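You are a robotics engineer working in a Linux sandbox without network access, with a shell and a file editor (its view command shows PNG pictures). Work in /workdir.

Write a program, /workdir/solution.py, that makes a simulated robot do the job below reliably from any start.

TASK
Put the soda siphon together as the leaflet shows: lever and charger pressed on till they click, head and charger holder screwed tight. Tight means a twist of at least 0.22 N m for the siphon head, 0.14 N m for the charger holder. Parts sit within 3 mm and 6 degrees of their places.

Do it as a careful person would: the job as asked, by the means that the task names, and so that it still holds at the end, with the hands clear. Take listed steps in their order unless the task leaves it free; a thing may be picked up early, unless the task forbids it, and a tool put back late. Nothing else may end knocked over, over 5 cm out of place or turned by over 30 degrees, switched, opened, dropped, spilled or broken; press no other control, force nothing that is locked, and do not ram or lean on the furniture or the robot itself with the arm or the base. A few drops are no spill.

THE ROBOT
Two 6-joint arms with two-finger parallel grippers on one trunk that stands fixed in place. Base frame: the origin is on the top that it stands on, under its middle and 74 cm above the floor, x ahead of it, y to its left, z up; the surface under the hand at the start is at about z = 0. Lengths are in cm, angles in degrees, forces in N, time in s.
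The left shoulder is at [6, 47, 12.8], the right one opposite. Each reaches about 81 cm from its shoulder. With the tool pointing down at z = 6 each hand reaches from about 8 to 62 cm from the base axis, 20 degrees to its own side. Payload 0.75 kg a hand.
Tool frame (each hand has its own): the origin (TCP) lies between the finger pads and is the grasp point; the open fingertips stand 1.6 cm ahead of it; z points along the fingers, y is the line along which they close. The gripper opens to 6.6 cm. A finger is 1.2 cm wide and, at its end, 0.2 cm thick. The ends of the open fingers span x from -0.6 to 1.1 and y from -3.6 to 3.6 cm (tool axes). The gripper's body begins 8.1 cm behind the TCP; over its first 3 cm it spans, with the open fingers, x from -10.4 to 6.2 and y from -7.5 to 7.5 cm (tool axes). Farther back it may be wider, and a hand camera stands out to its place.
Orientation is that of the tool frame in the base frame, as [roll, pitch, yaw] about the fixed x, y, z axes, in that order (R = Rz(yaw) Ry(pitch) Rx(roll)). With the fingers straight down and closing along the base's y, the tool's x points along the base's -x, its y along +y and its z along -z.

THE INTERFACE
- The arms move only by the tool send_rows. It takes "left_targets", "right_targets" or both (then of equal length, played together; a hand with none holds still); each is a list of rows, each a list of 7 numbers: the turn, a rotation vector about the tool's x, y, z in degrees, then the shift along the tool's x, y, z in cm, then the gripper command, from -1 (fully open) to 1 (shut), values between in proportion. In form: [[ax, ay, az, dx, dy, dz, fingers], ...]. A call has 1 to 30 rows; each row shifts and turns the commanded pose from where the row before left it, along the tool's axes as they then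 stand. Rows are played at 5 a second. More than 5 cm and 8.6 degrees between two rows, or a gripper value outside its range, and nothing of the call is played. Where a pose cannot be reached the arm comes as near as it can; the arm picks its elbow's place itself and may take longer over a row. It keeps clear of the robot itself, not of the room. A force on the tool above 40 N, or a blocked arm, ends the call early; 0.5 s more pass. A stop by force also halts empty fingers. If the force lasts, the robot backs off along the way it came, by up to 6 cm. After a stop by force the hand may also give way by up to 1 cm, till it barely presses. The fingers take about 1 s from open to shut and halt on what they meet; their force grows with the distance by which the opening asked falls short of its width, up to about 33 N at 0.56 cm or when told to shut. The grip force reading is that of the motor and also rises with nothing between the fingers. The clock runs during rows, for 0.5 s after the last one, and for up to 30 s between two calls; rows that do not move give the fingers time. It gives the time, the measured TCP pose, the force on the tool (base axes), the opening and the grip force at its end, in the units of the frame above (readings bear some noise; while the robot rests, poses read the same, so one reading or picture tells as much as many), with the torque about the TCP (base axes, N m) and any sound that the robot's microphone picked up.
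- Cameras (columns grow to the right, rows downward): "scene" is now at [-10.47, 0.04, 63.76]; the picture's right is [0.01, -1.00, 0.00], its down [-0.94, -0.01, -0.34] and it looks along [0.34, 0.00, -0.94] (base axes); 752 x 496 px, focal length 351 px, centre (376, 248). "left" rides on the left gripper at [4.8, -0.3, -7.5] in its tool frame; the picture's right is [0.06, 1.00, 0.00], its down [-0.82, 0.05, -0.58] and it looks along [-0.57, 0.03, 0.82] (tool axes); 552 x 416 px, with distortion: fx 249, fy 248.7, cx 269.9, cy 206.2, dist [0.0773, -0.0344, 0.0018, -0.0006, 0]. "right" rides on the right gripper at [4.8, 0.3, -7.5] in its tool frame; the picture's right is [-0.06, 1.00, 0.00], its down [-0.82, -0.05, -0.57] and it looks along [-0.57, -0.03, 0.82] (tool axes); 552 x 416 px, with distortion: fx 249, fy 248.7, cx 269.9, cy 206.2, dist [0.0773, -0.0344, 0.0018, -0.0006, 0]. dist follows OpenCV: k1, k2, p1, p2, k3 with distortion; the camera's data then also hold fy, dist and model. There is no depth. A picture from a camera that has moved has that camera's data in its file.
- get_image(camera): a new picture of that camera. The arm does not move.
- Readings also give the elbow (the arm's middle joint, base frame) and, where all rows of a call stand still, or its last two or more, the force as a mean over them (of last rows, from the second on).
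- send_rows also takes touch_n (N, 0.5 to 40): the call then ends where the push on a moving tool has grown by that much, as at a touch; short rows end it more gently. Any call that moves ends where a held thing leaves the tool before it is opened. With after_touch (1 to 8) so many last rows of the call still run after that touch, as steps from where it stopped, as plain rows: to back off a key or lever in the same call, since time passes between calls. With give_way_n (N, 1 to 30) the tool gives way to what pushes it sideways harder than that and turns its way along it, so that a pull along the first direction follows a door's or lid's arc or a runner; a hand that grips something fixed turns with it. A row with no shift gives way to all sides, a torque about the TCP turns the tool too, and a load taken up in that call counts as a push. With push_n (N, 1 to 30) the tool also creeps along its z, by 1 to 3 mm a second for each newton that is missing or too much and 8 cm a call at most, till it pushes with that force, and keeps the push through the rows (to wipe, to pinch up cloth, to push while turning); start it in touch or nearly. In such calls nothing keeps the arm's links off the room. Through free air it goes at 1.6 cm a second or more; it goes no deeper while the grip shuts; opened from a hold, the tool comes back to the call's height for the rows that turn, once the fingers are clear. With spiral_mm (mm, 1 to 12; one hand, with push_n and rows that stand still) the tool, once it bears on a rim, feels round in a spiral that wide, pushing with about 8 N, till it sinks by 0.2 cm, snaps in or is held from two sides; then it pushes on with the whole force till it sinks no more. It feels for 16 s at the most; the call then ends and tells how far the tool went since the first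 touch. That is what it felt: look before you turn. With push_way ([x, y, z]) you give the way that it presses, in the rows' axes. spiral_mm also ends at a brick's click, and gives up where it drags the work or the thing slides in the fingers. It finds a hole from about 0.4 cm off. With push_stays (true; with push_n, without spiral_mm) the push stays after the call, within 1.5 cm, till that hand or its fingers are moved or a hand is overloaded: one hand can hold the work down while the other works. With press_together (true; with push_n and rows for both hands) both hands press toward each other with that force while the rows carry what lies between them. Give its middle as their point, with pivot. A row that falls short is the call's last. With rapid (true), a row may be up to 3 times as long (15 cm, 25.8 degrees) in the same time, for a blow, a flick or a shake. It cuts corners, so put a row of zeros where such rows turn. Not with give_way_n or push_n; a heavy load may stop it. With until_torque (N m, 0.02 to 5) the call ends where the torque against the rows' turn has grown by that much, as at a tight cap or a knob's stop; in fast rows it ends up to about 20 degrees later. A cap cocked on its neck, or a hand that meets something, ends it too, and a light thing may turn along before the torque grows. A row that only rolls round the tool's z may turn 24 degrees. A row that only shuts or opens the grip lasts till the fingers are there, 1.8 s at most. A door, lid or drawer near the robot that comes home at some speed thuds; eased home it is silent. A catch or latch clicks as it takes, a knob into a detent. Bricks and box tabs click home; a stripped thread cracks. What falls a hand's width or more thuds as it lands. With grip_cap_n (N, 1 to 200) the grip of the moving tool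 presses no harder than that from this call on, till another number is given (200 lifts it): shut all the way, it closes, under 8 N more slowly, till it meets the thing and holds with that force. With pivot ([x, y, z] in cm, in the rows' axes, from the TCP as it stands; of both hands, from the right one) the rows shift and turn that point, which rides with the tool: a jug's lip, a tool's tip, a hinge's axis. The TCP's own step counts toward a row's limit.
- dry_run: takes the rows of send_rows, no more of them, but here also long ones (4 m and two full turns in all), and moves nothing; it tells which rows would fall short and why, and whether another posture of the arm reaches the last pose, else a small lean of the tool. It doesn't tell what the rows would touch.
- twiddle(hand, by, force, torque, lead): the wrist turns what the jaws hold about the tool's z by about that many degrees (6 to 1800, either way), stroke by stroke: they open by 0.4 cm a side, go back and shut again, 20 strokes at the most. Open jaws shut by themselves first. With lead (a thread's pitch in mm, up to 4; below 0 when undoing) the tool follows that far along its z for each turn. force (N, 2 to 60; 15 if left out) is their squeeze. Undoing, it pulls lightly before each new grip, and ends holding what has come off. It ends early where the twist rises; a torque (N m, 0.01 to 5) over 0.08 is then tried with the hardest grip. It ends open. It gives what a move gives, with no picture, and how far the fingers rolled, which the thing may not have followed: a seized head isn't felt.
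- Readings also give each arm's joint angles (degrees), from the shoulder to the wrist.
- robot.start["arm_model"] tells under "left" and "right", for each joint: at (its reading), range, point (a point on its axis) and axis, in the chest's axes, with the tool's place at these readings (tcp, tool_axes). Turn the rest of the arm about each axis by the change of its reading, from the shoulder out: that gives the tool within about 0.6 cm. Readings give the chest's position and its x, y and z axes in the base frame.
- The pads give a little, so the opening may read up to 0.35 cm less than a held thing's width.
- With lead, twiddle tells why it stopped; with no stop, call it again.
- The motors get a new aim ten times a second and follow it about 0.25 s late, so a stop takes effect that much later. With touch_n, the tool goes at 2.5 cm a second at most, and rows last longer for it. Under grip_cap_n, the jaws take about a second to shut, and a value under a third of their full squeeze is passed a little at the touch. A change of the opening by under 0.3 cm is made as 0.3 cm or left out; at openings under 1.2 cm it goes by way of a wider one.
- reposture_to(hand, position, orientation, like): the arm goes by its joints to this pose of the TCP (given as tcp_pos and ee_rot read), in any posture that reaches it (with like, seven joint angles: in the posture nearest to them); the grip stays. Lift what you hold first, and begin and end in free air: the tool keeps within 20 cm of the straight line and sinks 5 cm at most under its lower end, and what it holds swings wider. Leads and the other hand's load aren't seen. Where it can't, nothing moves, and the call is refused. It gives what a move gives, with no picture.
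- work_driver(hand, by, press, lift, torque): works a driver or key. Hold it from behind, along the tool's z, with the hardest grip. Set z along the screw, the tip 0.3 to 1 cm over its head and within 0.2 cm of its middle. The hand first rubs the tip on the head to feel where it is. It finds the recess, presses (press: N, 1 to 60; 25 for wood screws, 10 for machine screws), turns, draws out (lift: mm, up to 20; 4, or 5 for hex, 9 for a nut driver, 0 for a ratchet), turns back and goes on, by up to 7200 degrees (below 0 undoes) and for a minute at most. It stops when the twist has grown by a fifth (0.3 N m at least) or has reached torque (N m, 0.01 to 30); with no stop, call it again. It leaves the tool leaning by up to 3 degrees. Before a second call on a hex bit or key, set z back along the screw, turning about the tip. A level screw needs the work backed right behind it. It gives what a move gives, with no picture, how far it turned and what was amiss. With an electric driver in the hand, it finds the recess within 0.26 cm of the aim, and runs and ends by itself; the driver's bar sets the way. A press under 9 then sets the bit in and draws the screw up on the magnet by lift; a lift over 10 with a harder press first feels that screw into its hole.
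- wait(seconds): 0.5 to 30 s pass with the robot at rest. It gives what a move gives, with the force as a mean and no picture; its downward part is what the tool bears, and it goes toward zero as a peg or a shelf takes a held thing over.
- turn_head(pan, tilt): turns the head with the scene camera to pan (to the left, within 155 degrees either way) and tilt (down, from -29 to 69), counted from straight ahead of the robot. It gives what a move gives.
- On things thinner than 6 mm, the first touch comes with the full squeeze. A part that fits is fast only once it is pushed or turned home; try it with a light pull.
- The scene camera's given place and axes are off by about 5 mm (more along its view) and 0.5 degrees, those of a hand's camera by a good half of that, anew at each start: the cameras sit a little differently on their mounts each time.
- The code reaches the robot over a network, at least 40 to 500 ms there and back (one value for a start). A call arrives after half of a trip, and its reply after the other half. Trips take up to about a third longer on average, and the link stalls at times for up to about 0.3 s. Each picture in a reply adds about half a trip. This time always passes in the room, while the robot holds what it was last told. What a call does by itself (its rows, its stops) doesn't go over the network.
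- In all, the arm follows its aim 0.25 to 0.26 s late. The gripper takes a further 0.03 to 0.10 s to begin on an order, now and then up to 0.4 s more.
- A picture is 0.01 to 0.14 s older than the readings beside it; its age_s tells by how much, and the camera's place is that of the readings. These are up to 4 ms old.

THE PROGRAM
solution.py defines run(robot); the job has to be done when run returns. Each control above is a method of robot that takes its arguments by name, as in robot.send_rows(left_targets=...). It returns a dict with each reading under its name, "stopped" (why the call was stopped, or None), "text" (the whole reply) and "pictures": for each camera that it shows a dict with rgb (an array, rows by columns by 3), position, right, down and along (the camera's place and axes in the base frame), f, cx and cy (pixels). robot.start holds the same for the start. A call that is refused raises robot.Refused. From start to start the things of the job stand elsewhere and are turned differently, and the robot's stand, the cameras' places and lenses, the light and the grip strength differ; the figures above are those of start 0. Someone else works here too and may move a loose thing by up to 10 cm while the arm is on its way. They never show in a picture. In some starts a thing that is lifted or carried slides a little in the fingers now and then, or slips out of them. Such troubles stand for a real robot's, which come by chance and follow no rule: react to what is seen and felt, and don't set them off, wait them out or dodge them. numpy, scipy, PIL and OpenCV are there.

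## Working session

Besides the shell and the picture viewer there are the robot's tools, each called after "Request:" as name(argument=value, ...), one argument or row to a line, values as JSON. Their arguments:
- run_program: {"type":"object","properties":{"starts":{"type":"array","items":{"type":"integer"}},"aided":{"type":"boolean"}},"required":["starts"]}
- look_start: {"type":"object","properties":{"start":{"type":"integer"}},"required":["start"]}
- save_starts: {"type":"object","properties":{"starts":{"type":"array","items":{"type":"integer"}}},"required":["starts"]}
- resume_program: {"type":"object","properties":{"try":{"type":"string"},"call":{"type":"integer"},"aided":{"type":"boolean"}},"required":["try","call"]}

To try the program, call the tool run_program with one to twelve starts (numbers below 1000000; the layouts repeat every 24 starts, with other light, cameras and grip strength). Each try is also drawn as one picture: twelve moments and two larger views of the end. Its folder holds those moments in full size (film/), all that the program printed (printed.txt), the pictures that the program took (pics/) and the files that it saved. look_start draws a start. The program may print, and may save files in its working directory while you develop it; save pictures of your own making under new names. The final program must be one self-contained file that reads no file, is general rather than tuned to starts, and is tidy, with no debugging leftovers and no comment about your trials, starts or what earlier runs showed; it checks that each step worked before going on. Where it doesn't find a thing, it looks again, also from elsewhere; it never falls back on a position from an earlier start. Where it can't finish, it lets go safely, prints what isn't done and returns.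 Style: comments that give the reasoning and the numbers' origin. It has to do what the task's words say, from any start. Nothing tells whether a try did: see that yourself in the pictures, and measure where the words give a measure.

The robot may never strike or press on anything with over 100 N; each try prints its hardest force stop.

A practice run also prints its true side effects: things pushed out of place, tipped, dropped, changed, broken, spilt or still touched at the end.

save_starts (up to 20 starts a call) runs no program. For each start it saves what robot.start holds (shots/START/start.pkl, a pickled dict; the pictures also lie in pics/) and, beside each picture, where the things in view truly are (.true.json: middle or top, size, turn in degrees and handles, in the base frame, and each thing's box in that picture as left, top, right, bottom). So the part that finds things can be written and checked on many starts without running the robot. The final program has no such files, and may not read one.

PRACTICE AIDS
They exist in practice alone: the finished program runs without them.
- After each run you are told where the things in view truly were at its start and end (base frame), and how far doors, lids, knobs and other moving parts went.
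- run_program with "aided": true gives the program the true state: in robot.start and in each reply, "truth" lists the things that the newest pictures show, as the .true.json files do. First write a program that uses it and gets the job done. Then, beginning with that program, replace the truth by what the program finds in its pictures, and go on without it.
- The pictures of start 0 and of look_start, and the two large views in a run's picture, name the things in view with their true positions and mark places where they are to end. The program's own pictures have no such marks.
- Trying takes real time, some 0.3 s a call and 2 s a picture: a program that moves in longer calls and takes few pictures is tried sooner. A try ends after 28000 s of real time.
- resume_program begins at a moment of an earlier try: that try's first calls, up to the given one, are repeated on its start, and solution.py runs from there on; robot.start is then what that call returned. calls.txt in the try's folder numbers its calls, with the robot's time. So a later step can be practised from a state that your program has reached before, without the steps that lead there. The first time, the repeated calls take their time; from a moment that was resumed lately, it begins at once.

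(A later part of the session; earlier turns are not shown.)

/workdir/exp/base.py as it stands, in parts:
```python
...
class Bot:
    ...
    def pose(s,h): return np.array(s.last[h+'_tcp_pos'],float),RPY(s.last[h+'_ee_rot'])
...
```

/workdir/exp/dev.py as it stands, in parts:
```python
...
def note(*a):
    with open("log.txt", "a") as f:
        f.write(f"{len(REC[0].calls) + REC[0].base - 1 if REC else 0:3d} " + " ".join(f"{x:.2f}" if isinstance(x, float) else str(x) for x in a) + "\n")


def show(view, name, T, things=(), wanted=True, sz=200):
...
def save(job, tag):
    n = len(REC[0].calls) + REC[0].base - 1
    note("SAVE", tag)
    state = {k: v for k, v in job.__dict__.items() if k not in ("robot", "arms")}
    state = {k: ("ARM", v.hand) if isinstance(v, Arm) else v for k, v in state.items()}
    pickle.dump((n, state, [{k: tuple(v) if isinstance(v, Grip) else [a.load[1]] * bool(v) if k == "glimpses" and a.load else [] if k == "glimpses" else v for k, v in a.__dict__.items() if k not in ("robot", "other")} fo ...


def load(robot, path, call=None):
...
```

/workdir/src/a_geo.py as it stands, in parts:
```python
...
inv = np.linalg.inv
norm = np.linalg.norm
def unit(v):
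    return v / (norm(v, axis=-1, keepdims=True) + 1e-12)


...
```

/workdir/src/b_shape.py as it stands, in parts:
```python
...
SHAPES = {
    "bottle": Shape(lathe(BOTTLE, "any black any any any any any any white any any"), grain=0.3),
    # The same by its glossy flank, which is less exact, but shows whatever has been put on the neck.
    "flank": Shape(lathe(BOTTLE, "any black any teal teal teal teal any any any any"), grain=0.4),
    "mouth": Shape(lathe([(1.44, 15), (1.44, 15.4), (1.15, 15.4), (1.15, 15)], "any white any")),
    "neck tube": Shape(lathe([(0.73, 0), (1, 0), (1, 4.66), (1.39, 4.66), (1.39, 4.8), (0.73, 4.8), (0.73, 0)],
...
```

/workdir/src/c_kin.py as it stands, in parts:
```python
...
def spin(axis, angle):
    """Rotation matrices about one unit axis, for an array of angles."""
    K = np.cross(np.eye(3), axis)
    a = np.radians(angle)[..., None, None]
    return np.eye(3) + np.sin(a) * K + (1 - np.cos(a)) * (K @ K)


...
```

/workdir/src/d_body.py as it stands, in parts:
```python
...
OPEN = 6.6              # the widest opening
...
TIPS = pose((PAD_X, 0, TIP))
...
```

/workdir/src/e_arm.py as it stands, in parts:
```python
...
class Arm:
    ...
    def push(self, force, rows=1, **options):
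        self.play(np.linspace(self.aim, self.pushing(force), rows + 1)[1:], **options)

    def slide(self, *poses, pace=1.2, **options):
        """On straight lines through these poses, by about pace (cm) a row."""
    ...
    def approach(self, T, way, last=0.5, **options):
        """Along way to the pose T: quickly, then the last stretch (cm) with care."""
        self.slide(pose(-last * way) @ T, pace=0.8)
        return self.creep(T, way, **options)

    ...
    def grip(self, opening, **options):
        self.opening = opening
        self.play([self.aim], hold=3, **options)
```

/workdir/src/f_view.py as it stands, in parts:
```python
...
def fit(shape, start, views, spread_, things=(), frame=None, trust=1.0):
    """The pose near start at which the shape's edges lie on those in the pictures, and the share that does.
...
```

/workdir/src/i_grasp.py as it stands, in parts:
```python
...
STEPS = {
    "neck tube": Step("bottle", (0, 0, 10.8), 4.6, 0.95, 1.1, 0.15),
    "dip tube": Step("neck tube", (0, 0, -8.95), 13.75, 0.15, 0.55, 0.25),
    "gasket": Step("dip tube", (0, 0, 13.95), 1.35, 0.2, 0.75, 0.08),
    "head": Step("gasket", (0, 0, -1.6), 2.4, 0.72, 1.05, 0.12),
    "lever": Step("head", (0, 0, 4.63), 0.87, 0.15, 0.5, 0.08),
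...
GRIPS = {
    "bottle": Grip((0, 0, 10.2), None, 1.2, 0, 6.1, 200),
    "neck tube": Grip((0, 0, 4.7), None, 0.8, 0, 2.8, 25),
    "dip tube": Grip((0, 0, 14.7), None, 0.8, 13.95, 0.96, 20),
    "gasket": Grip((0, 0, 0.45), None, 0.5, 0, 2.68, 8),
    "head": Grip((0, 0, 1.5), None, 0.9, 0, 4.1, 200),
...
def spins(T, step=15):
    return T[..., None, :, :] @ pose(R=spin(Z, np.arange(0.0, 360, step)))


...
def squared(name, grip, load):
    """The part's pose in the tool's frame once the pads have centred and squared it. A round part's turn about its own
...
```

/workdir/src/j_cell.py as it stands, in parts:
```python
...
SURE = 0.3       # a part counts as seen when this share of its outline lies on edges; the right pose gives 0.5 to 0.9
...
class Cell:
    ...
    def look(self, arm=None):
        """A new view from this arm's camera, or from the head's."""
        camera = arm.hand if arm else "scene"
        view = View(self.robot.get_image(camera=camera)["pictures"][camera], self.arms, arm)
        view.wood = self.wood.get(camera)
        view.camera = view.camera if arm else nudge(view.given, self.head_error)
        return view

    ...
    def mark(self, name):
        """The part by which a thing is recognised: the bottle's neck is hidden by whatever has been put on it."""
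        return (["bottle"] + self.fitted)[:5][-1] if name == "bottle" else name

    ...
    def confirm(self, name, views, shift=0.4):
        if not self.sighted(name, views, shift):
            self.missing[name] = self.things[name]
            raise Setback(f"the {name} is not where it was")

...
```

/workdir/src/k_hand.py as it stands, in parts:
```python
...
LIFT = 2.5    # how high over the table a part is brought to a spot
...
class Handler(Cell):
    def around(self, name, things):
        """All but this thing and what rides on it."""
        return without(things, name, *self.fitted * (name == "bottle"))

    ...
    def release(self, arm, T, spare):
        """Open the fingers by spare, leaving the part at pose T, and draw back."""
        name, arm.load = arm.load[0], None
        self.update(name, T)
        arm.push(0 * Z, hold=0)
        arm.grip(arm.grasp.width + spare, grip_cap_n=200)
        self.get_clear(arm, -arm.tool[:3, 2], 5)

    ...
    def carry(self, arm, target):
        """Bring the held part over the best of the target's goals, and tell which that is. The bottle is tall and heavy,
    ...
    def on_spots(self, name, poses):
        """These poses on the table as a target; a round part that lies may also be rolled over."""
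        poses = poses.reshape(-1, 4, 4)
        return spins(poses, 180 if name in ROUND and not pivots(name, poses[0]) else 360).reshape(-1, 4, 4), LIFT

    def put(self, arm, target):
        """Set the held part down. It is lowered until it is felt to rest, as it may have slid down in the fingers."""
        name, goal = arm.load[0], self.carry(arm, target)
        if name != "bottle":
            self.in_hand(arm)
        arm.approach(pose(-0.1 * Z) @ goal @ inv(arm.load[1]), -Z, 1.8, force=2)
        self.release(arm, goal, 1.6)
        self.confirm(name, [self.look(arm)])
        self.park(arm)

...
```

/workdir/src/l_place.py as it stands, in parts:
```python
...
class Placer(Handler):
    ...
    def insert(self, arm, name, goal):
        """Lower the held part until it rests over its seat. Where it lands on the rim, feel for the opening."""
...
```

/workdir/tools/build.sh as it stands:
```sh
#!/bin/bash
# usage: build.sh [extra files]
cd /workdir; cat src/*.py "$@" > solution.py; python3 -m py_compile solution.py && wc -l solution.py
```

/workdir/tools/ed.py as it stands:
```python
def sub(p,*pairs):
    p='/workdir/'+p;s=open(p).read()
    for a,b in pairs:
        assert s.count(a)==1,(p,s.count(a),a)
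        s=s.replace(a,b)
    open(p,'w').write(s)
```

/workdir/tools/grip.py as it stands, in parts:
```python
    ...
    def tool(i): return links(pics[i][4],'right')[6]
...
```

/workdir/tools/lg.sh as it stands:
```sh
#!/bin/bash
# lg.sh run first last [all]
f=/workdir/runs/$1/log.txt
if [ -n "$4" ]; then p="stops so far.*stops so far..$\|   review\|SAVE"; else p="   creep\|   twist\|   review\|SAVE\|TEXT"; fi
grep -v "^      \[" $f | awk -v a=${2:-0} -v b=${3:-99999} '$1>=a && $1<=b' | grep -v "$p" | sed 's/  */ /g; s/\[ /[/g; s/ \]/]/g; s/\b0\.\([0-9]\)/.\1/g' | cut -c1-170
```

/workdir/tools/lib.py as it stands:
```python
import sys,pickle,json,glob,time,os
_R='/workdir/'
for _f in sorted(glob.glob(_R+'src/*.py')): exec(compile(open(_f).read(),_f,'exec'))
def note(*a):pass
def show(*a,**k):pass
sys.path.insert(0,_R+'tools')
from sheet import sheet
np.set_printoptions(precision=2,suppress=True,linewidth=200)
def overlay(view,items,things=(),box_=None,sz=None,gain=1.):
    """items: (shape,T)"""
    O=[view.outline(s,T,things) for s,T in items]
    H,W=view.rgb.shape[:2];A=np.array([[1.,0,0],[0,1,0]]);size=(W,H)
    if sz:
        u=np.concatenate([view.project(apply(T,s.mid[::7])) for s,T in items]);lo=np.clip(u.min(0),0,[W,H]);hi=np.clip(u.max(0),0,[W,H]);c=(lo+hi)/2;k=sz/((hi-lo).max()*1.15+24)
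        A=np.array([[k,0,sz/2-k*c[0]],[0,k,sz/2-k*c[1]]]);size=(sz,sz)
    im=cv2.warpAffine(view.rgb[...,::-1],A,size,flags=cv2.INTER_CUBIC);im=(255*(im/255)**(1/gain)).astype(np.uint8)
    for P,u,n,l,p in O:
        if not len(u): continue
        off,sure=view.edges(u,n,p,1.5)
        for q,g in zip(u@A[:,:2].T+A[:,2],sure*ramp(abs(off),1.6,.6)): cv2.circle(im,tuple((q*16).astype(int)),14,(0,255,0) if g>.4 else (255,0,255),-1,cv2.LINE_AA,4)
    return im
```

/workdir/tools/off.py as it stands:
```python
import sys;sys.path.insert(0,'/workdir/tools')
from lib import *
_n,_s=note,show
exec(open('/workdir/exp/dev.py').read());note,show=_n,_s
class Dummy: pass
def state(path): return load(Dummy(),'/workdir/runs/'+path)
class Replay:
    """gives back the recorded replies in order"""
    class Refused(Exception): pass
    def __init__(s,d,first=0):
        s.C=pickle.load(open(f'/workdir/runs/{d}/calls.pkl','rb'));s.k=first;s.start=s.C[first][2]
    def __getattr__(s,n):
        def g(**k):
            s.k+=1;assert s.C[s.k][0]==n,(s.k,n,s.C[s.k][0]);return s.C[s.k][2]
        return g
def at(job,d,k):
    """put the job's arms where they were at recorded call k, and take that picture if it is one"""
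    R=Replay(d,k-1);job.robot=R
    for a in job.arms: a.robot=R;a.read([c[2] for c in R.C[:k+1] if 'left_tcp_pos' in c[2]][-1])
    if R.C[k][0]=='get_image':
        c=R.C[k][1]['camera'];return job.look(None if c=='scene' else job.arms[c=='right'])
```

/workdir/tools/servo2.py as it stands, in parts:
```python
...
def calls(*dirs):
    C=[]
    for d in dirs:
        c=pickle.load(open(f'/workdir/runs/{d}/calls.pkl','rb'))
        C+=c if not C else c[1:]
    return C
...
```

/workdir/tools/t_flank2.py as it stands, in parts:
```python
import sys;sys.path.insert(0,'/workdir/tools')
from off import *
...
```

View /workdir/view/p.png

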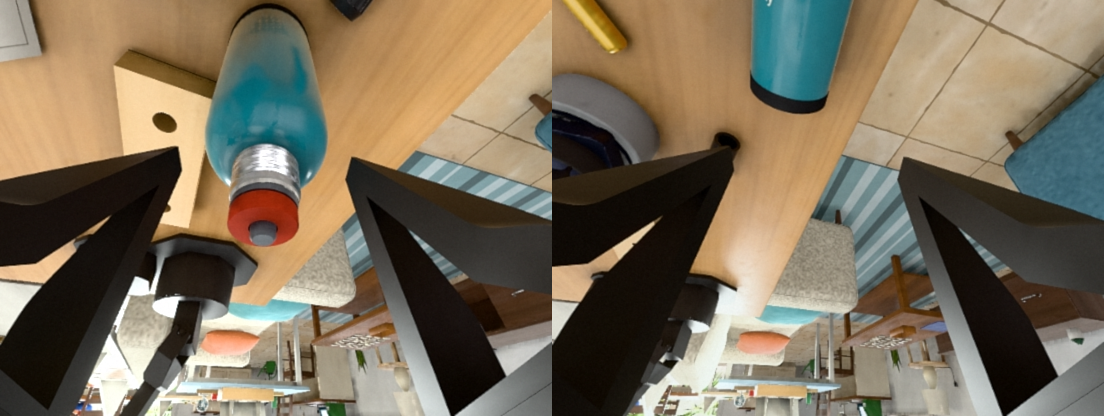

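```bash
cd /workdir; cat src/f_view.py; sed -n 95,136p src/b_shape.py; sed -n 238,252p runs/053_start201/calls.txt | cut -c1-120
```

```text
# ---------------------------------------------------------------- pictures

def ramp(value, zero, one):
    return np.clip((value - zero) / (one - zero), 0, 1)


def sample(image, pixels):
    pixels = pixels.astype(np.float32)
    flat = pixels.reshape(-1, 2)
    flat = np.r_[flat, np.zeros((-len(flat) % 256, 2), np.float32)].reshape(-1, 256, 2)
    if not flat.size:
        return np.zeros(pixels.shape[:-1] + image.shape[2:], np.float32)
    out = cv2.remap(image, flat, None, cv2.INTER_LINEAR, borderMode=cv2.BORDER_REPLICATE)
    return out.reshape((-1,) + image.shape[2:])[:pixels.size // 2].reshape(pixels.shape[:-1] + image.shape[2:])


def given_pose(picture):
    axes = Rotation.from_matrix(np.array([picture["right"], picture["down"], picture["along"]]).T)
    return pose(picture["position"], axes.as_matrix())


class View:
    """A picture with its lens, its place (camera), and what of the robot was in the way when it was taken."""

    def __init__(self, picture, arms=(), arm=None):
        self.rgb, self.given, self.arm = picture["rgb"], given_pose(picture), arm
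        self.camera = self.given
        self.focal = np.array([picture["f"], picture.get("fy", picture["f"])])
        self.centre = np.array([picture["cx"], picture["cy"]]) - 0.5   # counted from the first pixel's middle
        self.lens = np.array(picture.get("dist", np.zeros(5)), float)
        self.tool = self.fingers = self.wood = None
        self.maps, self.held = {}, []   # held: shape and pose of a part in the fingers, which hides what is behind it
        if arm:
            # The camera's given place lies a millimetre off the arm's reading, by which the arm is steered.
            self.q = arm.q
            self.fingers = Shape(*(finger_shape(arm.width, side, 0.12) for side in (1, -1)), grain=9)
            self.locate()
        self.spheres = np.concatenate([np.zeros((0, 4))] + [a.spheres()[len(HAND) * (a is arm):] for a in arms]
                                      + [a.finger_spheres() for a in arms if a is not arm])

    def locate(self):
        self.tool, self.camera = self.arm.links(self.q)[6], self.arm.camera(self.q)

    @property
    def eye(self):
        return self.camera[:3, 3]

    def project(self, points):
        local = (points - self.eye) @ self.camera[:3, :3]
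        x, y = np.moveaxis(local[..., :2] / np.maximum(local[..., 2:], 0.01), -1, 0)
        k1, k2, p1, p2, k3 = self.lens
        rr = np.minimum(x * x + y * y, 2.6)  # the lens model holds only inside the picture
        radial = 1 + rr * (k1 + rr * (k2 + rr * k3))
        bent = [x * radial + 2 * p1 * x * y + p2 * (rr + 2 * x * x), y * radial + p1 * (rr + 2 * y * y) + 2 * p2 * x * y]
        return np.stack(bent, -1) * self.focal + self.centre

    def bearings(self, pixels):
        """Unit rays through these pixels, in the camera's axes."""
        flat = ((pixels - self.centre) / self.focal).reshape(-1, 1, 2)
        flat = cv2.undistortPointsIter(flat, np.eye(3), self.lens, None, None, (3, 30, 1e-9)).reshape(-1, 2)
        return unit(np.c_[flat, np.ones(len(flat))])

    def sees(self, points, things=()):
        """Which points are in the picture, and hidden neither by the robot nor by things (name, pose)."""
        pixels = self.project(points)
        seen = ((pixels > 3) & (pixels < np.array(self.rgb.shape[1::-1]) - 4)).all(1)
        seen &= (points - self.eye) @ self.camera[:3, 2] > 1
        seen[seen] = ~blocked(STAND, self.spheres, self.eye, points[seen])
        screens = [(SHAPES[name], T) for name, T in things] + self.held + [(self.fingers, self.tool)] * bool(self.arm)
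        for shape, T in screens:
            local, eye = apply(inv(T), points), apply(inv(T), self.eye)
            near = seen & (norm(np.cross(unit(local - eye), shape.centre - eye), axis=1) < shape.radius)
            if near.any():
                seen[near] = ~shape.hides(eye, local[near])
        return seen

    def table_colours(self):
        """Colours from the middle of the table, which is mostly bare wood."""
        points = np.mgrid[2:23, -32:33, 0:1].reshape(3, -1).T * 1.0
        return sample(self.rgb, self.project(points[self.sees(points)]))

    def paint(self, name):
        """How much each pixel looks like this paint (0 to 255). Colours are taken as log ratios to the bare wood,
        which cancels the camera's brightness and cast: a neutral surface has warm = -0.28 and yellow = -0.44."""
        if name not in self.maps:
            r, g, b = np.log((self.rgb + np.float32(8)) / (self.wood + 8).astype(np.float32)).transpose(2, 0, 1)
            light, warm, yellow = g, r - g, g - b
            neutral = -warm - yellow
            self.maps[name] = np.uint8(255 * {
                "black": lambda: np.maximum(ramp((r + g) / 2, -0.6, -1.25) * ramp(abs(warm), 0.9, 0.6),
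                                            0.8 / 255 * self.paint("grey")),  # its sheen
                "red": lambda: ramp(warm, 0.25, 0.7),
                "teal": lambda: ramp(warm, -0.4, -0.9),
                "gold": lambda: ramp(yellow - 2 * warm, 0.12, 0.5) * ramp(yellow, -0.05, 0.15) * ramp(light, -1.2, -0.6),
                "white": lambda: ramp(neutral, 0.25, 0.6) * ramp(light, -0.5, 0.0) * ramp(warm, -0.9, -0.6),
                "paper": lambda: ramp(neutral, 0.2, 0.45) * ramp(light, -0.4, 0.0),
                "pale": lambda: ramp(neutral, 0.1, 0.45) * ramp(light, -1.0, -0.5) * ramp(warm, -0.75, -0.45),
                "grey": lambda: ramp(neutral, 0.35, 0.8) * ramp(light, 0.15, -0.15) * ramp(light, -1.5, -1.0)
                * ramp(warm, -0.9, -0.6),
                "birch": lambda: ramp(light - warm, 0.05, 0.3) * ramp(neutral, 0.5, 0.35) * ramp(yellow, 0.35, 0.2),
                "wood": lambda: ramp(abs(warm), 0.16, 0.08) * ramp(abs(yellow - 0.08), 0.3, 0.2) * ramp(light, -0.9, -0.6),
            }[name]())
        return self.maps[name]

    def amount(self, name, pixels):
        """How much of this paint there is at these pixels (0 to 1)."""
        return sample(self.paint(name), pixels) / np.float32(255)

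    def outline(self, shape, T, things=()):
        """The shape's visible edges at pose T: points, pixels, outward normals, lengths in pixels, and paints."""
        mid, run, out, inner, outer = shape.outline(apply(inv(T), self.eye), T[2, :3])
        flip = inner == "any"
        paints, out = np.where(flip, outer, inner), np.where(flip[:, None], -out, out)
        points = apply(T, mid)
        keep = (paints != "") & (paints != "any")
        keep[keep] = self.sees(points[keep], things)
        points, pixels = points[keep], self.project(points[keep])
        along = self.project(points + 0.1 * run[keep] @ T[:3, :3].T) - pixels
        normals = unit(along[:, ::-1] * (1, -1))
        normals *= np.sign((normals * (self.project(points + 0.02 * out[keep] @ T[:3, :3].T) - pixels)).sum(1))[:, None]
        return points, pixels, normals, np.minimum(10 * norm(along, axis=1), 6), paints[keep]

    def contrast(self, pixels, normals, paints, depth=1.5):
        """How much more of its paint lies just inside each edge than just outside (pixels: edges, ..., 2)."""
        out = np.zeros(pixels.shape[:-1])
        step = depth * normals.reshape((-1,) + (1,) * (pixels.ndim - 2) + (2,))
        for name in set(paints):
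            k = paints == name
            out[k] = self.amount(name, pixels[k] - step[k]) - self.amount(name, pixels[k] + step[k])
        return out

    def edges(self, pixels, normals, paints, reach):
        """Along each normal: how far off the likeliest true edge is, in pixels, and how sure that is (0 to 1)."""
        offsets = np.arange(-np.ceil(reach) - 1, np.ceil(reach) + 1.1, 0.5)
        line = pixels[:, None] + offsets[:, None] * normals[:, None]
        colours = sample(cv2.GaussianBlur(self.rgb.astype(np.float32), (0, 0), 0.6), line)
        slope = norm(colours[:, 2:] - colours[:, :-2], axis=2)
        before, here, after, offsets = slope[:, :-2], slope[:, 1:-1], slope[:, 2:], offsets[2:-2]
        sure = ramp(self.contrast(line[:, 2:-2], normals, paints), 0.03, 0.4) * ramp(here, 2, 9)
        merit = sure * np.sqrt(here) * (here >= before) * (here > after) * np.exp(-(offsets / reach) ** 2)
        i, k = np.arange(len(pixels)), merit.argmax(1)
        bulge = (before - after)[i, k] / np.minimum((before - 2 * here + after)[i, k], -1e-6)
        return offsets[k] + 0.25 * np.clip(bulge, -1, 1), sure[i, k] * (merit[i, k] > 0)


def imagined(view, tool):
    """The view's outlook if the tool were at that pose."""
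    other, step = copy.copy(view), tool @ inv(view.tool)
    other.tool, other.camera, other.held = tool, step @ view.camera, [(shape, step @ T) for shape, T in view.held]
    return other


TRIALS = np.r_[np.zeros((1, 6)), np.random.default_rng(0).normal(size=(1500, 6))]


def fit(shape, start, views, spread_, things=(), frame=None, trust=1.0):
    """The pose near start at which the shape's edges lie on those in the pictures, and the share that does.
    spread_ is how far it may have shifted and turned, along and about the axes of frame; trust weighs each view."""
    frame = pose(start[:3, 3]) if frame is None else frame
    pivot, axes, spread_ = frame[:3, 3], frame[:3, :3], np.array(spread_, float)
    x, found, total = np.zeros(6), 0.0, 0.0

    def moved():
        return frame @ pose(x[:3], rot(x[3:])) @ inv(frame) @ start

    def outlines():
        """Each view's edges, and how their pixels move with x."""
        for view in views:
            points, pixels, normals, length, paints = view.outline(shape, moved(), things)
            if len(points) > 3:
                slope = np.stack([view.project(points + 0.01 * a) - pixels for a in np.eye(3)], -1) * 100
                lever = (points - pivot - axes @ x[:3])[:, None]
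                flow = np.concatenate([slope @ axes, np.radians(np.cross(lever, slope) @ axes)], -1)
                yield view, pixels, normals, length, paints, flow

    for scale in (1, 0.3):  # first by trial, since the nearest edge need not be the right one
        steps = (scale * spread_ * TRIALS).astype(np.float32)
        merit = -0.5 * (((x + steps) / spread_) ** 2).sum(1)
        for view, pixels, normals, length, paints, flow in outlines():
            k = slice(None, None, len(pixels) // 50 + 1)
            tried = pixels[k, None] + steps @ flow[k].transpose(0, 2, 1)
            merit += 0.6 * trust * k.step * length[k] @ view.contrast(tried, normals[k], paints[k], 1 + scale)
        x = x + steps[merit.argmax()]
    # A seventh unknown is how far blur has moved all edges outward (some 0.4 px), which would pass for nearness.
    for span in (4, 2.5, 1.5, 1.5):
        H, pull, found, total = np.diag(np.r_[spread_, 0.4] ** -2), np.r_[-x / spread_ ** 2, 0], 0.0, 0.0
        for view, pixels, normals, length, paints, flow in outlines():
            off, sure = view.edges(pixels, normals, paints, span)
            J = np.c_[np.einsum("ni,nij->nj", normals, flow), np.ones(len(off))]
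            weight = trust * length * sure / (1 + (2 * off / span) ** 2) / span ** 2
            H += J.T @ (J * weight[:, None])
            pull += J.T @ (weight * off)
            found += (length * sure * ramp(abs(off), 1.6, 0.6)).sum()
            total += length.sum()
        x = x + np.linalg.solve(H, pull)[:6]
    return moved(), found / (total + 15)


def on_leaflet(across, up):
    return np.array([(x, 0.5 * s, 0.866 * s) for x in across for s in up])


def find_leaflet(view):
    """The leaflet's pose: the one that covers the most paper and has bare wood before it and on both sides."""
    zones = [(on_leaflet(np.linspace(-20, 20, 9), (1, 4, 9, 16)), 2), (on_leaflet((-22.5, -24), (0, 3, 6, 9)), -1),
             (on_leaflet((22.5, 24), (0, 3, 6, 9)), -1), (on_leaflet(np.linspace(-21, 21, 12), (-1, -2)) * (1, 2, 0), -1)]
    paper = cv2.blur(view.paint("paper").astype(np.float32) - view.paint("wood"), (5, 5))

    def merits(grid):
        T, total = pose(grid * (1, 1, 0), spin(Z, grid[:, 2])), 0
        for points, weight in zones:
            pixels = view.project(apply(T, points))
            total += weight * (sample(paper, pixels) * ((pixels > 0) & (pixels < paper.shape[::-1])).all(-1)).mean(1)
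        return total

    def best(grid):
        return grid[np.concatenate([merits(part) for part in np.array_split(grid, 20)]).argmax()]

    grid = np.mgrid[-40:51:2, -40:41:2, -180:180:6].reshape(3, -1).T * 1.0
    grid = grid[(spin(Z, grid[:, 2])[:, :2, 1] * grid[:, :2]).sum(1) > 4]  # it faces the robot
    for step in (0.7, 0.25):
        grid = best(grid) + np.mgrid[-4:5, -4:5, -4:5].reshape(3, -1).T * (step, step, 2.5 * step)
    x, y, yaw = best(grid)
    return fit(SHAPES["leaflet"], pose((x, y, 0), rot(yaw * Z)), [view], (1, 1, 0.01, 0.1, 0.1, 2))
def slabs(sections, paint):
    """A skin along y with closed ends; each section holds y, the width, and the heights of its bottom and top."""
    rings = np.array([[(-w / 2, y, low), (-w / 2, y, high), (w / 2, y, high), (w / 2, y, low)] for y, w, low, high in sections])
    ends = rings * 0 + rings.mean(1, keepdims=True)
    return np.r_[ends[:1], rings, ends[-1:]], paint


def hoop(radius, sides=12):
    a = np.arange(sides) * 2 * np.pi / sides
    return radius * np.c_[np.cos(a), np.sin(a)]


# The parts as measured in close pictures, each upright as it is in the finished siphon, origin under its axis.
# Faces painted "any" mirror their surroundings or lie in shade; their edges are not looked for.
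SOCKET = 3.42
BOTTLE = [(0, 0), (3.1, 0), (3.1, 0.9), (3, 0.9), (3, 11), (2.93, 11.95), (2.49, 13), (1.44, 13.55), (1.44, 15.4),
          (1.15, 15.4), (1.15, 12), (0, 12)]
SHAPES = {
    "bottle": Shape(lathe(BOTTLE, "any black any any any any any any white any any"), grain=0.3),
    # The same by its glossy flank, which is less exact, but shows whatever has been put on the neck.
    "flank": Shape(lathe(BOTTLE, "any black any teal teal teal teal any any any any"), grain=0.4),
    "mouth": Shape(lathe([(1.44, 15), (1.44, 15.4), (1.15, 15.4), (1.15, 15)], "any white any")),
    "neck tube": Shape(lathe([(0.73, 0), (1, 0), (1, 4.66), (1.39, 4.66), (1.39, 4.8), (0.73, 4.8), (0.73, 0)],
                             "pale pale pale white white any")),
    "dip tube": Shape(lathe([(0, 0), (0.39, 0), (0.39, 13), (0.65, 13.75), (1.37, 13.75), (1.37, 13.95), (0.48, 13.95),
                             (0.48, 15.3), (0, 15.3)], "pale pale grey grey grey grey grey grey"), grain=0.4),
    "gasket": Shape(lathe([(0.56, 0), (1.34, 0), (1.34, 0.8), (0.56, 0.8), (0.56, 0)], "red")),
    "head": Shape(lathe([(0, 0), (2.05, 0), (2.05, 2.4), (1.82, 4.3), (1, 4.5), (0, 4.6)], "chrome"),
                  lathe([(0, 2.6), (1.15, 2.6), (1.15, 3.6), (0.94, 3.6), (0.94, 4.67), (0.54, 4.67), (0.54, 3.6),
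                         (0, 3.6)], "any any any gold gold any any", SOCKET * X, 24),
                  box((1, 1.5, 1), (2.2, 0, 2.6), "any"), box((0.78, 0.78, 1.1), (0, 0, 4.4), "any"),
                  sweep([(0, -1.7, 3.46), (0, -4.15, 3.39), (0, -5.47, 1.33)], hoop(0.53), "black")),
    "lever": Shape(slabs([(-0.78, 1.56, 0, 1.52), (-0.68, 1.56, 0, 1.63), (0.78, 1.56, 0, 1.63), (0.79, 1.56, 1.04, 1.63),
                          (1.2, 1.56, 1.04, 1.63), (1.3, 1.38, 1.18, 1.63), (5.16, 1.38, 0.07, 0.52), (5.28, 1.38, 0.45, 0.49)],
                         "black")),
    "charger": Shape(lathe([(0, 0), (0.42, 0), (0.42, 1.02), (0.89, 2.02), (0.89, 6.08), (0.65, 6.37), (0, 6.5)],
                           "gold", sides=24)),
    "holder": Shape(lathe([(0, 6), (1, 6), (1, 0), (1.31, 0), (1.35, 6.45), (1.14, 7), (0, 7)],
                          "black black black black black any", sides=24)),
    "block": Shape(box((19, 7, 3), (0, 0, 0), "any any birch"), grain=0.5),
    "leaflet": Shape(sweep([(0, 0, 0.1), (0, 15, 26.2)], oblong(42, 0.3), "paper"), grain=1.5),
}
238 485.8 s send_rows
239 487.0 s send_rows
240 488.3 s send_rows
241 489.9 s send_rows
242 491.6 s send_rows
243 498.1 s send_rows
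244 499.4 s send_rows
245 500.6 s send_rows
246 501.4 s send_rows
247 503.5 s send_rows
248 505.8 s send_rows
249 505.9 s get_image
250 510.3 s send_rows
251 510.5 s get_image
252 515.3 s send_rows
```

```bash
cd /workdir; cat > exp/m13.py <<'EOF'


def main(robot):
    job = load(robot, "/workdir/runs/049_start201/state_8_0.pkl", 241)
    arm, name = job.arms[0], "bottle"
    arm.opening, grip = 0, GRIPS[name]
    load_ = squared(name, grip, inv(arm.tool) @ job.things[name])
    arm.load, arm.grasp, arm.glimpses, job.things = (name, load_), grip, [load_], job.around(name, job.things)
    job.look(arm)
    arm.slide(pose(LIFT * Z) @ arm.tool)
    job.look(arm)
    goal = job.carry(arm, job.on_spots("bottle", spins(pose((19.2, 14.4, 0)))))
    job.look(arm); job.look()
    note(goal, arm.width)
    save(job, "carried")
EOF
tools/build.sh exp/dev.py exp/m13.py
```

```text
2395 solution.py
```

Request:
resume_program(
  try="053_start201",
  call=241,
)

```text
start 201: the program ran to its end; ended at 499 s after 6 calls; force stops 0; side effects: siphon bottle is still touched; picture: runs/054_start201/film.png
truly, at the start (base frame, cm): soda siphon bottle middle [19.2, 24.2, 7.7], turned 2.0 degrees; neck tube middle [-13.3, -20.4, 2.4], turned 72.0 degrees; dip tube middle [-0.2, -21.1, 8.2], turned 88.0 degrees; gasket middle [8.4, -22.1, 0.4], turned -16.0 degrees; siphon head middle [8.3, 23.3, 2.8], turned 58.0 degrees; siphon lever middle [-2.6, 31.2, 0.9], turned -48.0 degrees; soda charger middle [1.7, 11.4, 0.9], turned 127.0 degrees; charger holder middle [11.4, -0.5, 1.4], turned 75.0 degrees
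truly, at the end (base frame, cm): soda siphon bottle middle [19.1, 14.6, 10.1], turned -29.0 degrees; neck tube middle [19.0, 14.5, 15.6], turned 46.0 degrees; dip tube middle [19.0, 14.5, 12.1], turned 82.0 degrees; gasket middle [19.0, 14.4, 18.7], turned -15.0 degrees; siphon head middle [8.3, 23.3, 2.8], turned 58.0 degrees; siphon lever middle [-2.6, 31.2, 0.9], turned -48.0 degrees; soda charger middle [1.7, 11.4, 0.9], turned 127.0 degrees; charger holder middle [11.4, -0.5, 1.4], turned 75.0 degrees; leaflet middle [-18.4, 7.4, 13.3], turned 88.0 degrees; drying block middle [-0.2, -21.1, 1.5], turned 88.0 degrees
```

```bash
cd /workdir; cat > exp/m14.py <<'EOF'


def main(robot):
    job = load(robot, "/workdir/runs/054_start201/state_carried.pkl", 243)
    arm = job.arms[0]
    job.look(arm); job.look()
    note(arm.width)
    save(job, "carried")
EOF
tools/build.sh exp/dev.py exp/m14.py
```

```text
2388 solution.py
```

Request:
resume_program(
  try="053_start201",
  call=243,
)

```text
start 201: the program ran to its end; ended at 499 s after 2 calls; force stops 0; side effects: siphon bottle is still touched; picture: runs/055_start201/film.png
truly, at the start (base frame, cm): soda siphon bottle middle [19.2, 24.2, 7.7], turned 2.0 degrees; neck tube middle [-13.3, -20.4, 2.4], turned 72.0 degrees; dip tube middle [-0.2, -21.1, 8.2], turned 88.0 degrees; gasket middle [8.4, -22.1, 0.4], turned -16.0 degrees; siphon head middle [8.3, 23.3, 2.8], turned 58.0 degrees; siphon lever middle [-2.6, 31.2, 0.9], turned -48.0 degrees; soda charger middle [1.7, 11.4, 0.9], turned 127.0 degrees; charger holder middle [11.4, -0.5, 1.4], turned 75.0 degrees
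truly, at the end (base frame, cm): soda siphon bottle middle [19.0, 14.7, 9.6], turned -30.0 degrees; neck tube middle [19.0, 14.8, 15.1], turned 45.0 degrees; dip tube middle [19.0, 14.7, 11.5], turned 87.0 degrees; gasket middle [18.9, 14.7, 18.2], turned -9.0 degrees; siphon head middle [8.3, 23.3, 2.8], turned 58.0 degrees; siphon lever middle [-2.6, 31.2, 0.9], turned -48.0 degrees; soda charger middle [1.7, 11.4, 0.9], turned 127.0 degrees; charger holder middle [11.4, -0.5, 1.4], turned 75.0 degrees; leaflet middle [-18.4, 7.4, 13.3], turned 88.0 degrees; drying block middle [-0.2, -21.1, 1.5], turned 88.0 degrees
```

```bash
cd /workdir; cat runs/055_start201/log.txt; python3 - <<'EOF'
import pickle,numpy as np,cv2
ims=[]
for d,ks in (('054',(3,5)),('055',(1,))):
    c=pickle.load(open(f'runs/{d}_start201/calls.pkl','rb'))
    for k in ks: ims.append(list(c[k][2]['pictures'].values())[0]['rgb'][...,::-1])
cv2.imwrite('view/p.png',np.hstack(ims))
EOF
```

```text
245 5.95
245 SAVE carried
```

View /workdir/view/p.png

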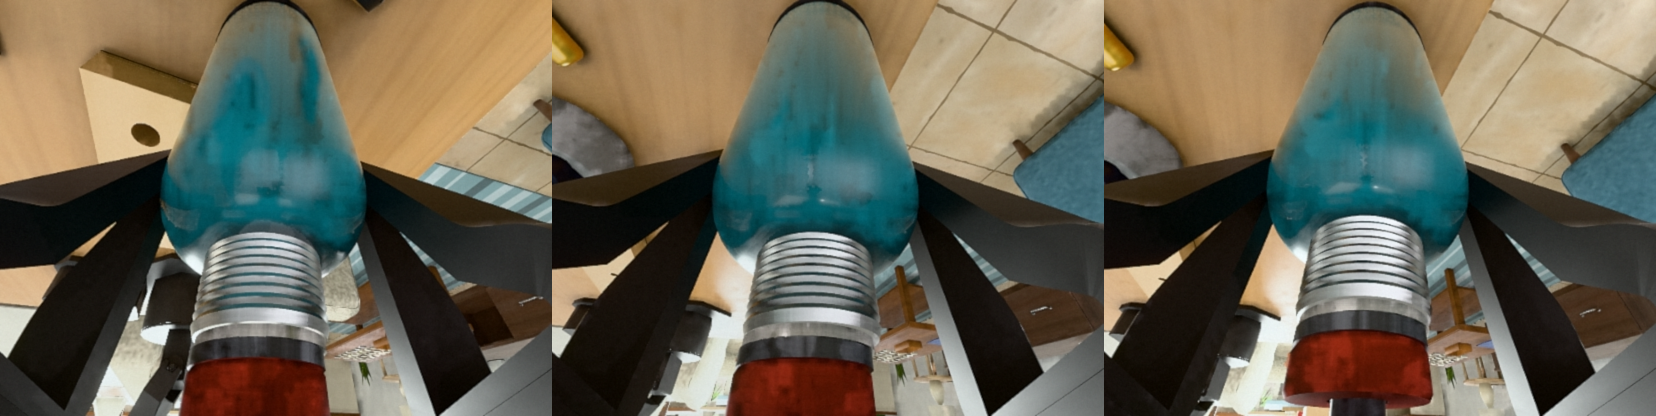

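```bash
cd /workdir; export OMP_NUM_THREADS=1 OPENBLAS_NUM_THREADS=1; cat > /tmp/e.py <<'EOF'
import sys; sys.path.insert(0,'/workdir/tools')
from ed import sub
sub('src/k_hand.py',
('''    def put(self, arm, target):
''','''    def plumb(self, arm):
        """Stand the bottle upright, and give its pose, after it has slid down to the table between the fingers. Dragged
        along, it swings about the pads until its rim comes clear, by up to 28 degrees; let go past 21 it would topple."""
        part, height = self.mark("bottle"), sum(STEPS[name].seat[2] for name in self.fitted)
        for _ in range(4):
            view, pads, foot = self.look(arm), arm.tool @ TIPS, pose((arm.tool @ arm.load[1])[:3, 3] * (1, 1, 0))
            starts = pads @ pose(R=spin(Y, np.arange(-30.0, 31, 5))) @ inv(pads) @ pose(height * Z) @ foot
            T, share = max((fit(SHAPES[part], start, [view], (0.25, 0.1, 0.3, 1, 3, 1), frame=pads) for start in starts),
                           key=lambda found: found[1])
            lean = T[:3, 2] * (1, 1, 0)
            note("plumb", share, lean, T[:3, 3] - height * T[:3, 2], foot[:3, 3])
            show(view, part, T)
            if share < SURE or norm(lean) < 0.08:
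                break
            arm.slide(pose(-pads[2, 3] * lean) @ arm.tool, pace=0.6)
        return foot

    def put(self, arm, target):
'''),
('''        arm.approach(pose(-0.1 * Z) @ goal @ inv(arm.load[1]), -Z, 1.8, force=2)
''','''        short = arm.approach(pose(-0.1 * Z) @ goal @ inv(arm.load[1]), -Z, 1.8, force=2)
        if name == "bottle" and short > 1.2:
            goal = self.plumb(arm)
'''))
EOF
python3 /tmp/e.py; cat > exp/m13.py <<'EOF'


def main(robot):
    bare = robot.start["time"] < 300
    job = load(robot, "/workdir/runs/049_start201/state_%d_0.pkl" % (11 if bare else 8), 79 if bare else 241)
    arm, name = job.arms[0], "bottle"
    arm.opening, grip = 0, GRIPS[name]
    load_ = squared(name, grip, inv(arm.tool) @ job.things[name])
    arm.load, arm.grasp, arm.glimpses, job.things = (name, load_), grip, [load_], job.around(name, job.things)
    get = robot.get_image
    def spy(**k):
        r = get(**k)
        note("truth", [(t.get("name"), t.get("middle")) for t in r.get("truth", []) if t.get("name", "").endswith(("bottle", "gasket"))] or r.get("truth"))
        return r
    robot.get_image = spy
    arm.slide(pose(LIFT * Z) @ arm.tool)
    goal = job.carry(arm, job.on_spots("bottle", spins(pose((16, 14, 0)))))
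    arm.approach(pose(-0.1 * Z) @ goal @ inv(arm.load[1]), -Z, 1.8, force=2)
    arm.push(0 * Z, hold=0); arm.grip(OPEN); arm.slide(pose(2.2 * Z) @ arm.tool); arm.grip(0)
    x = unit(arm.tool[:3, 0] * (1, 1, 0)); note("x", x, arm.width)
    for far in (7, -7, 3):
        arm.slide(pose(far * x) @ arm.tool)
        short = arm.approach(pose(-2.3 * Z) @ arm.tool, -Z, 1.8, force=2)
        note("dragged", far, short, arm.width)
        goal = job.plumb(arm)
        arm.push(0 * Z)
    job.release(arm, goal, 1.6)
    job.confirm(name, [job.look(arm)])
EOF
tools/build.sh exp/dev.py exp/m13.py; grep -n "def spin\b" -A6 src/a_geo.py
```

```text
2427 solution.py
```

Request:
resume_program(
  try="053_start201",
  call=241,
  aided=true,
)

```text
start 201: the program ran to its end; ended at 558 s after 45 calls; force stops 0; side effects: none; picture: runs/056_start201/film.png
truly, at the start (base frame, cm): soda siphon bottle middle [19.2, 24.2, 7.7], turned 2.0 degrees; neck tube middle [-13.3, -20.4, 2.4], turned 72.0 degrees; dip tube middle [-0.2, -21.1, 8.2], turned 88.0 degrees; gasket middle [8.4, -22.1, 0.4], turned -16.0 degrees; siphon head middle [8.3, 23.3, 2.8], turned 58.0 degrees; siphon lever middle [-2.6, 31.2, 0.9], turned -48.0 degrees; soda charger middle [1.7, 11.4, 0.9], turned 127.0 degrees; charger holder middle [11.4, -0.5, 1.4], turned 75.0 degrees
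truly, at the end (base frame, cm): soda siphon bottle middle [15.7, 14.1, 7.7], turned -32.0 degrees; neck tube middle [15.7, 14.2, 13.2], turned 41.0 degrees; dip tube middle [15.6, 14.2, 9.6], turned 83.0 degrees; gasket middle [15.6, 14.2, 16.3], turned -26.0 degrees; siphon head middle [8.3, 23.3, 2.8], turned 58.0 degrees; siphon lever middle [-2.6, 31.2, 0.9], turned -48.0 degrees; soda charger middle [1.7, 11.4, 0.9], turned 127.0 degrees; charger holder middle [11.4, -0.5, 1.4], turned 75.0 degrees; leaflet middle [-18.4, 7.4, 13.3], turned 88.0 degrees; drying block middle [-0.2, -21.1, 1.5], turned 88.0 degrees
```

```bash
cd /workdir; tools/lg.sh 056_start201 | cut -c1-220
```

```text
242 lane 27
254 x [-.25 .97 -0.] 5.71
257 dragged 7 2.41 5.63
258 truth [('soda siphon bottle', None), ('gasket', None)]
258 plumb .68 [-.14 .5 0.] [16.02 14.48 1.71] [14.52 19.81 0.]
260 truth [('soda siphon bottle', None), ('gasket', None)]
260 plumb .50 [.01 .01 0.] [15.81 14.21 .11] [16.07 13.62 0.]
264 dragged -7 2.16 5.49
265 truth [('soda siphon bottle', None), ('gasket', None)]
265 plumb .47 [.11 -.42 0.] [16.58 11.38 .73] [17.86 6.25 0.]
267 truth [('soda siphon bottle', None), ('gasket', None)]
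267 plumb .53 [.06 -.26 0.] [16.11 14.18 .54] [16.71 10.71 0.]
269 truth [('soda siphon bottle', None), ('gasket', None)]
269 plumb .61 [-.01 .05 0.] [15.92 13.89 .28] [15.94 13.87 0.]
273 dragged 3 2.33 5.21
274 truth [('soda siphon bottle', None), ('gasket', None)]
274 plumb .45 [-.11 .4 0.] [16.66 11.31 1.53] [15.44 15.78 0.]
276 truth [('soda siphon bottle', None), ('gasket', None)]
276 plumb .49 [.08 -.24 0.] [15.7 13.93 .3] [16.81 10.45 0.]
278 truth [('soda siphon bottle', None), ('gasket', None)]
278 plumb .55 [-.02 .08 0.] [16.06 13.41 .26] [15.83 13.53 0.]
280 truth [('soda siphon bottle', None), ('gasket', None)]
280 plumb .47 [-.04 .19 0.] [16.47 10.88 .6] [16.02 12.71 0.]
286 truth [('soda siphon bottle', None), ('gasket', None)]
286 sighted gasket .81 [-.19 1.33 .02 0. 0. 0.]
```

```bash
cd /workdir; export OMP_NUM_THREADS=1 OPENBLAS_NUM_THREADS=1; python3 - <<'EOF'
import pickle,numpy as np,cv2
c=pickle.load(open('runs/056_start201/calls.pkl','rb'))
ims=[]
for k in (258,260,265,267,269,274,276,278,280):
    r=c[k-241][2]
    im=list(r['pictures'].values())[0]['rgb'][...,::-1].copy(); im=cv2.resize(im,None,fx=.75,fy=.75)
    t={x['name']:x for x in r['truth']}
    if k==258: print(t.get('gasket'))
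    f=lambda n: np.array(next(v for kk,v in t[n].items() if 'middle' in kk or 'centre' in kk)) if n in t else np.full(3,np.nan)
    d=f('gasket')-f('soda siphon bottle'); print(k,f('soda siphon bottle'),(d/np.linalg.norm(d)).round(2))
    cv2.putText(im,str(k),(3,15),0,.5,(0,255,255),1); ims.append(im)
cv2.imwrite('view/p.png',np.vstack([np.hstack(ims[i:i+3]) for i in (0,3,6)]))
EOF
```

```text
{'name': 'gasket', 'centre': [13.6, 22.8, 15.5], 'size': [2.8, 2.6, 0.8], 'yaw': -7.0, 'tilt': 30, 'foot_top_z': [14.3, 16.7]}
258 [14.7 18.3  8.2] [-0.13  0.52  0.84]
260 [15.8 14.2  7.7] [0.   0.03 1.  ]
265 [17.   9.4  8.1] [ 0.15 -0.57  0.81]
267 [16.2 12.6  8.2] [ 0.06 -0.23  0.97]
269 [15.6 14.6  7.9] [0.   0.03 1.  ]
274 [15.3 16.1  8.2] [-0.07  0.24  0.97]
276 [16.1 12.7  8.1] [ 0.08 -0.2   0.98]
278 [15.5 14.7  7.9] [-0.01  0.03  1.  ]
280 [15.7 14.1  7.7] [ 0.   -0.02  1.  ]
```

View /workdir/view/p.png

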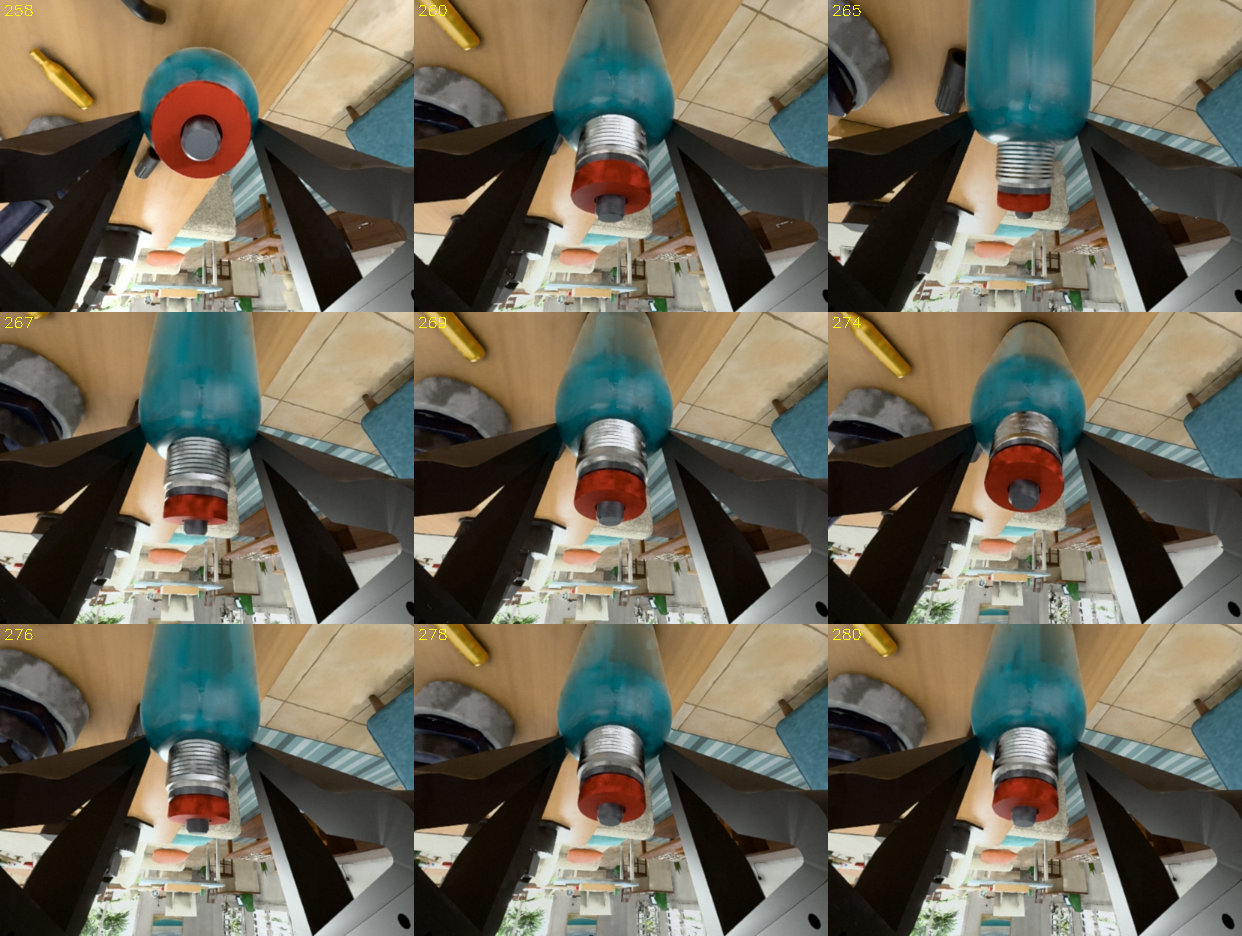

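```bash
cd /workdir; export OMP_NUM_THREADS=1 OPENBLAS_NUM_THREADS=1; cat > tools/t_plumb.py <<'EOF'
import sys;sys.path.insert(0,'/workdir/tools')
from off import *
import time
d='056_start201';job=state('054_start201/state_carried.pkl');arm=job.arms[0]
truth=dict(zip((258,260,265,267,269,274,276,278,280),(.52,.03,-.57,-.23,.03,.24,-.2,.03,-.02)))
height=sum(STEPS[n].seat[2] for n in job.fitted)
for k,t in truth.items():
    view=at(job,d,k-241); pads=arm.tool@TIPS; foot=pose((arm.tool @ arm.load[1])[:3, 3] * (1, 1, 0))
    starts = pads @ pose(R=spin(Y, np.arange(-40.0, 41, 5))) @ inv(pads) @ foot
    t0=time.time()
    F=[fit(SHAPES['flank'],s,[view],(0.25,0.1,0.3,1,3,1),frame=pads) for s in starts]
    G=[fit(SHAPES['gasket'],s@pose(height*Z),[view],(0.25,0.1,0.3,1,3,1),frame=pads) for s in starts]
    G2=[fit(SHAPES['gasket'],s@pose(height*Z),[view],(0.1,0.1,0.2,1,3,1),frame=pads) for s in starts]
    b=lambda L:(lambda f:'%.2f(%.2f)'%(f[0][1,2],f[1]))(max(L,key=lambda f:f[1]))
    S=[(f[0],f[1]+g[1]) for f,g in zip(F,G)]
    print(k,t,'flank',b(F),'gasket',b(G),b(G2),'sum',b(S),'%.1fs'%(time.time()-t0), np.array([f[1] for f in F]).round(2))
EOF
python3 tools/t_plumb.py
```

```text
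258 0.52 flank 0.48(0.22) gasket 0.50(0.68) 0.62(0.66) sum 0.48(0.90) 1.1s [0.17 0.18 0.22 0.18 0.09 0.09 0.08 0.06 0.1  0.11 0.09 0.09 0.08 0.07 0.05 0.05 0.05]
260 0.03 flank 0.03(0.26) gasket 0.01(0.50) 0.09(0.38) sum 0.03(0.76) 1.3s [0.14 0.14 0.2  0.14 0.11 0.15 0.16 0.16 0.26 0.25 0.23 0.11 0.1  0.08 0.1  0.12 0.1 ]
265 -0.57 flank -0.58(0.46) gasket -0.56(0.48) -0.44(0.45) sum -0.55(0.91) 1.3s [0.   0.08 0.06 0.03 0.02 0.01 0.03 0.04 0.05 0.09 0.11 0.19 0.37 0.29 0.45 0.43 0.46]
267 -0.23 flank -0.39(0.26) gasket -0.26(0.53) -0.57(0.48) sum -0.20(0.72) 1.6s [0.   0.05 0.07 0.05 0.04 0.05 0.09 0.15 0.17 0.2  0.18 0.19 0.22 0.26 0.21 0.18 0.14]
269 0.03 flank -0.04(0.23) gasket 0.05(0.61) 0.26(0.41) sum -0.04(0.84) 1.2s [0.02 0.15 0.2  0.14 0.14 0.16 0.15 0.17 0.18 0.23 0.1  0.1  0.09 0.09 0.09 0.13 0.16]
274 0.24 flank 0.15(0.29) gasket 0.40(0.45) 0.51(0.38) sum 0.15(0.66) 1.3s [0.02 0.18 0.14 0.12 0.06 0.29 0.28 0.27 0.1  0.08 0.1  0.11 0.1  0.1  0.09 0.11 0.14]
276 -0.2 flank -0.33(0.24) gasket -0.24(0.49) -0.24(0.45) sum -0.33(0.70) 1.2s [0.13 0.11 0.08 0.07 0.06 0.06 0.09 0.19 0.14 0.2  0.19 0.17 0.24 0.23 0.2  0.2  0.18]
278 0.03 flank 0.57(0.15) gasket 0.08(0.55) 0.22(0.34) sum 0.23(0.64) 1.1s [0.01 0.15 0.12 0.1  0.07 0.13 0.11 0.04 0.06 0.07 0.08 0.04 0.1  0.07 0.14 0.15 0.12]
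280 -0.02 flank 0.55(0.22) gasket 0.19(0.47) 0.31(0.39) sum 0.21(0.58) 1.1s [0.17 0.22 0.11 0.08 0.12 0.09 0.12 0.08 0.06 0.04 0.07 0.08 0.12 0.11 0.15 0.16 0.12]
```

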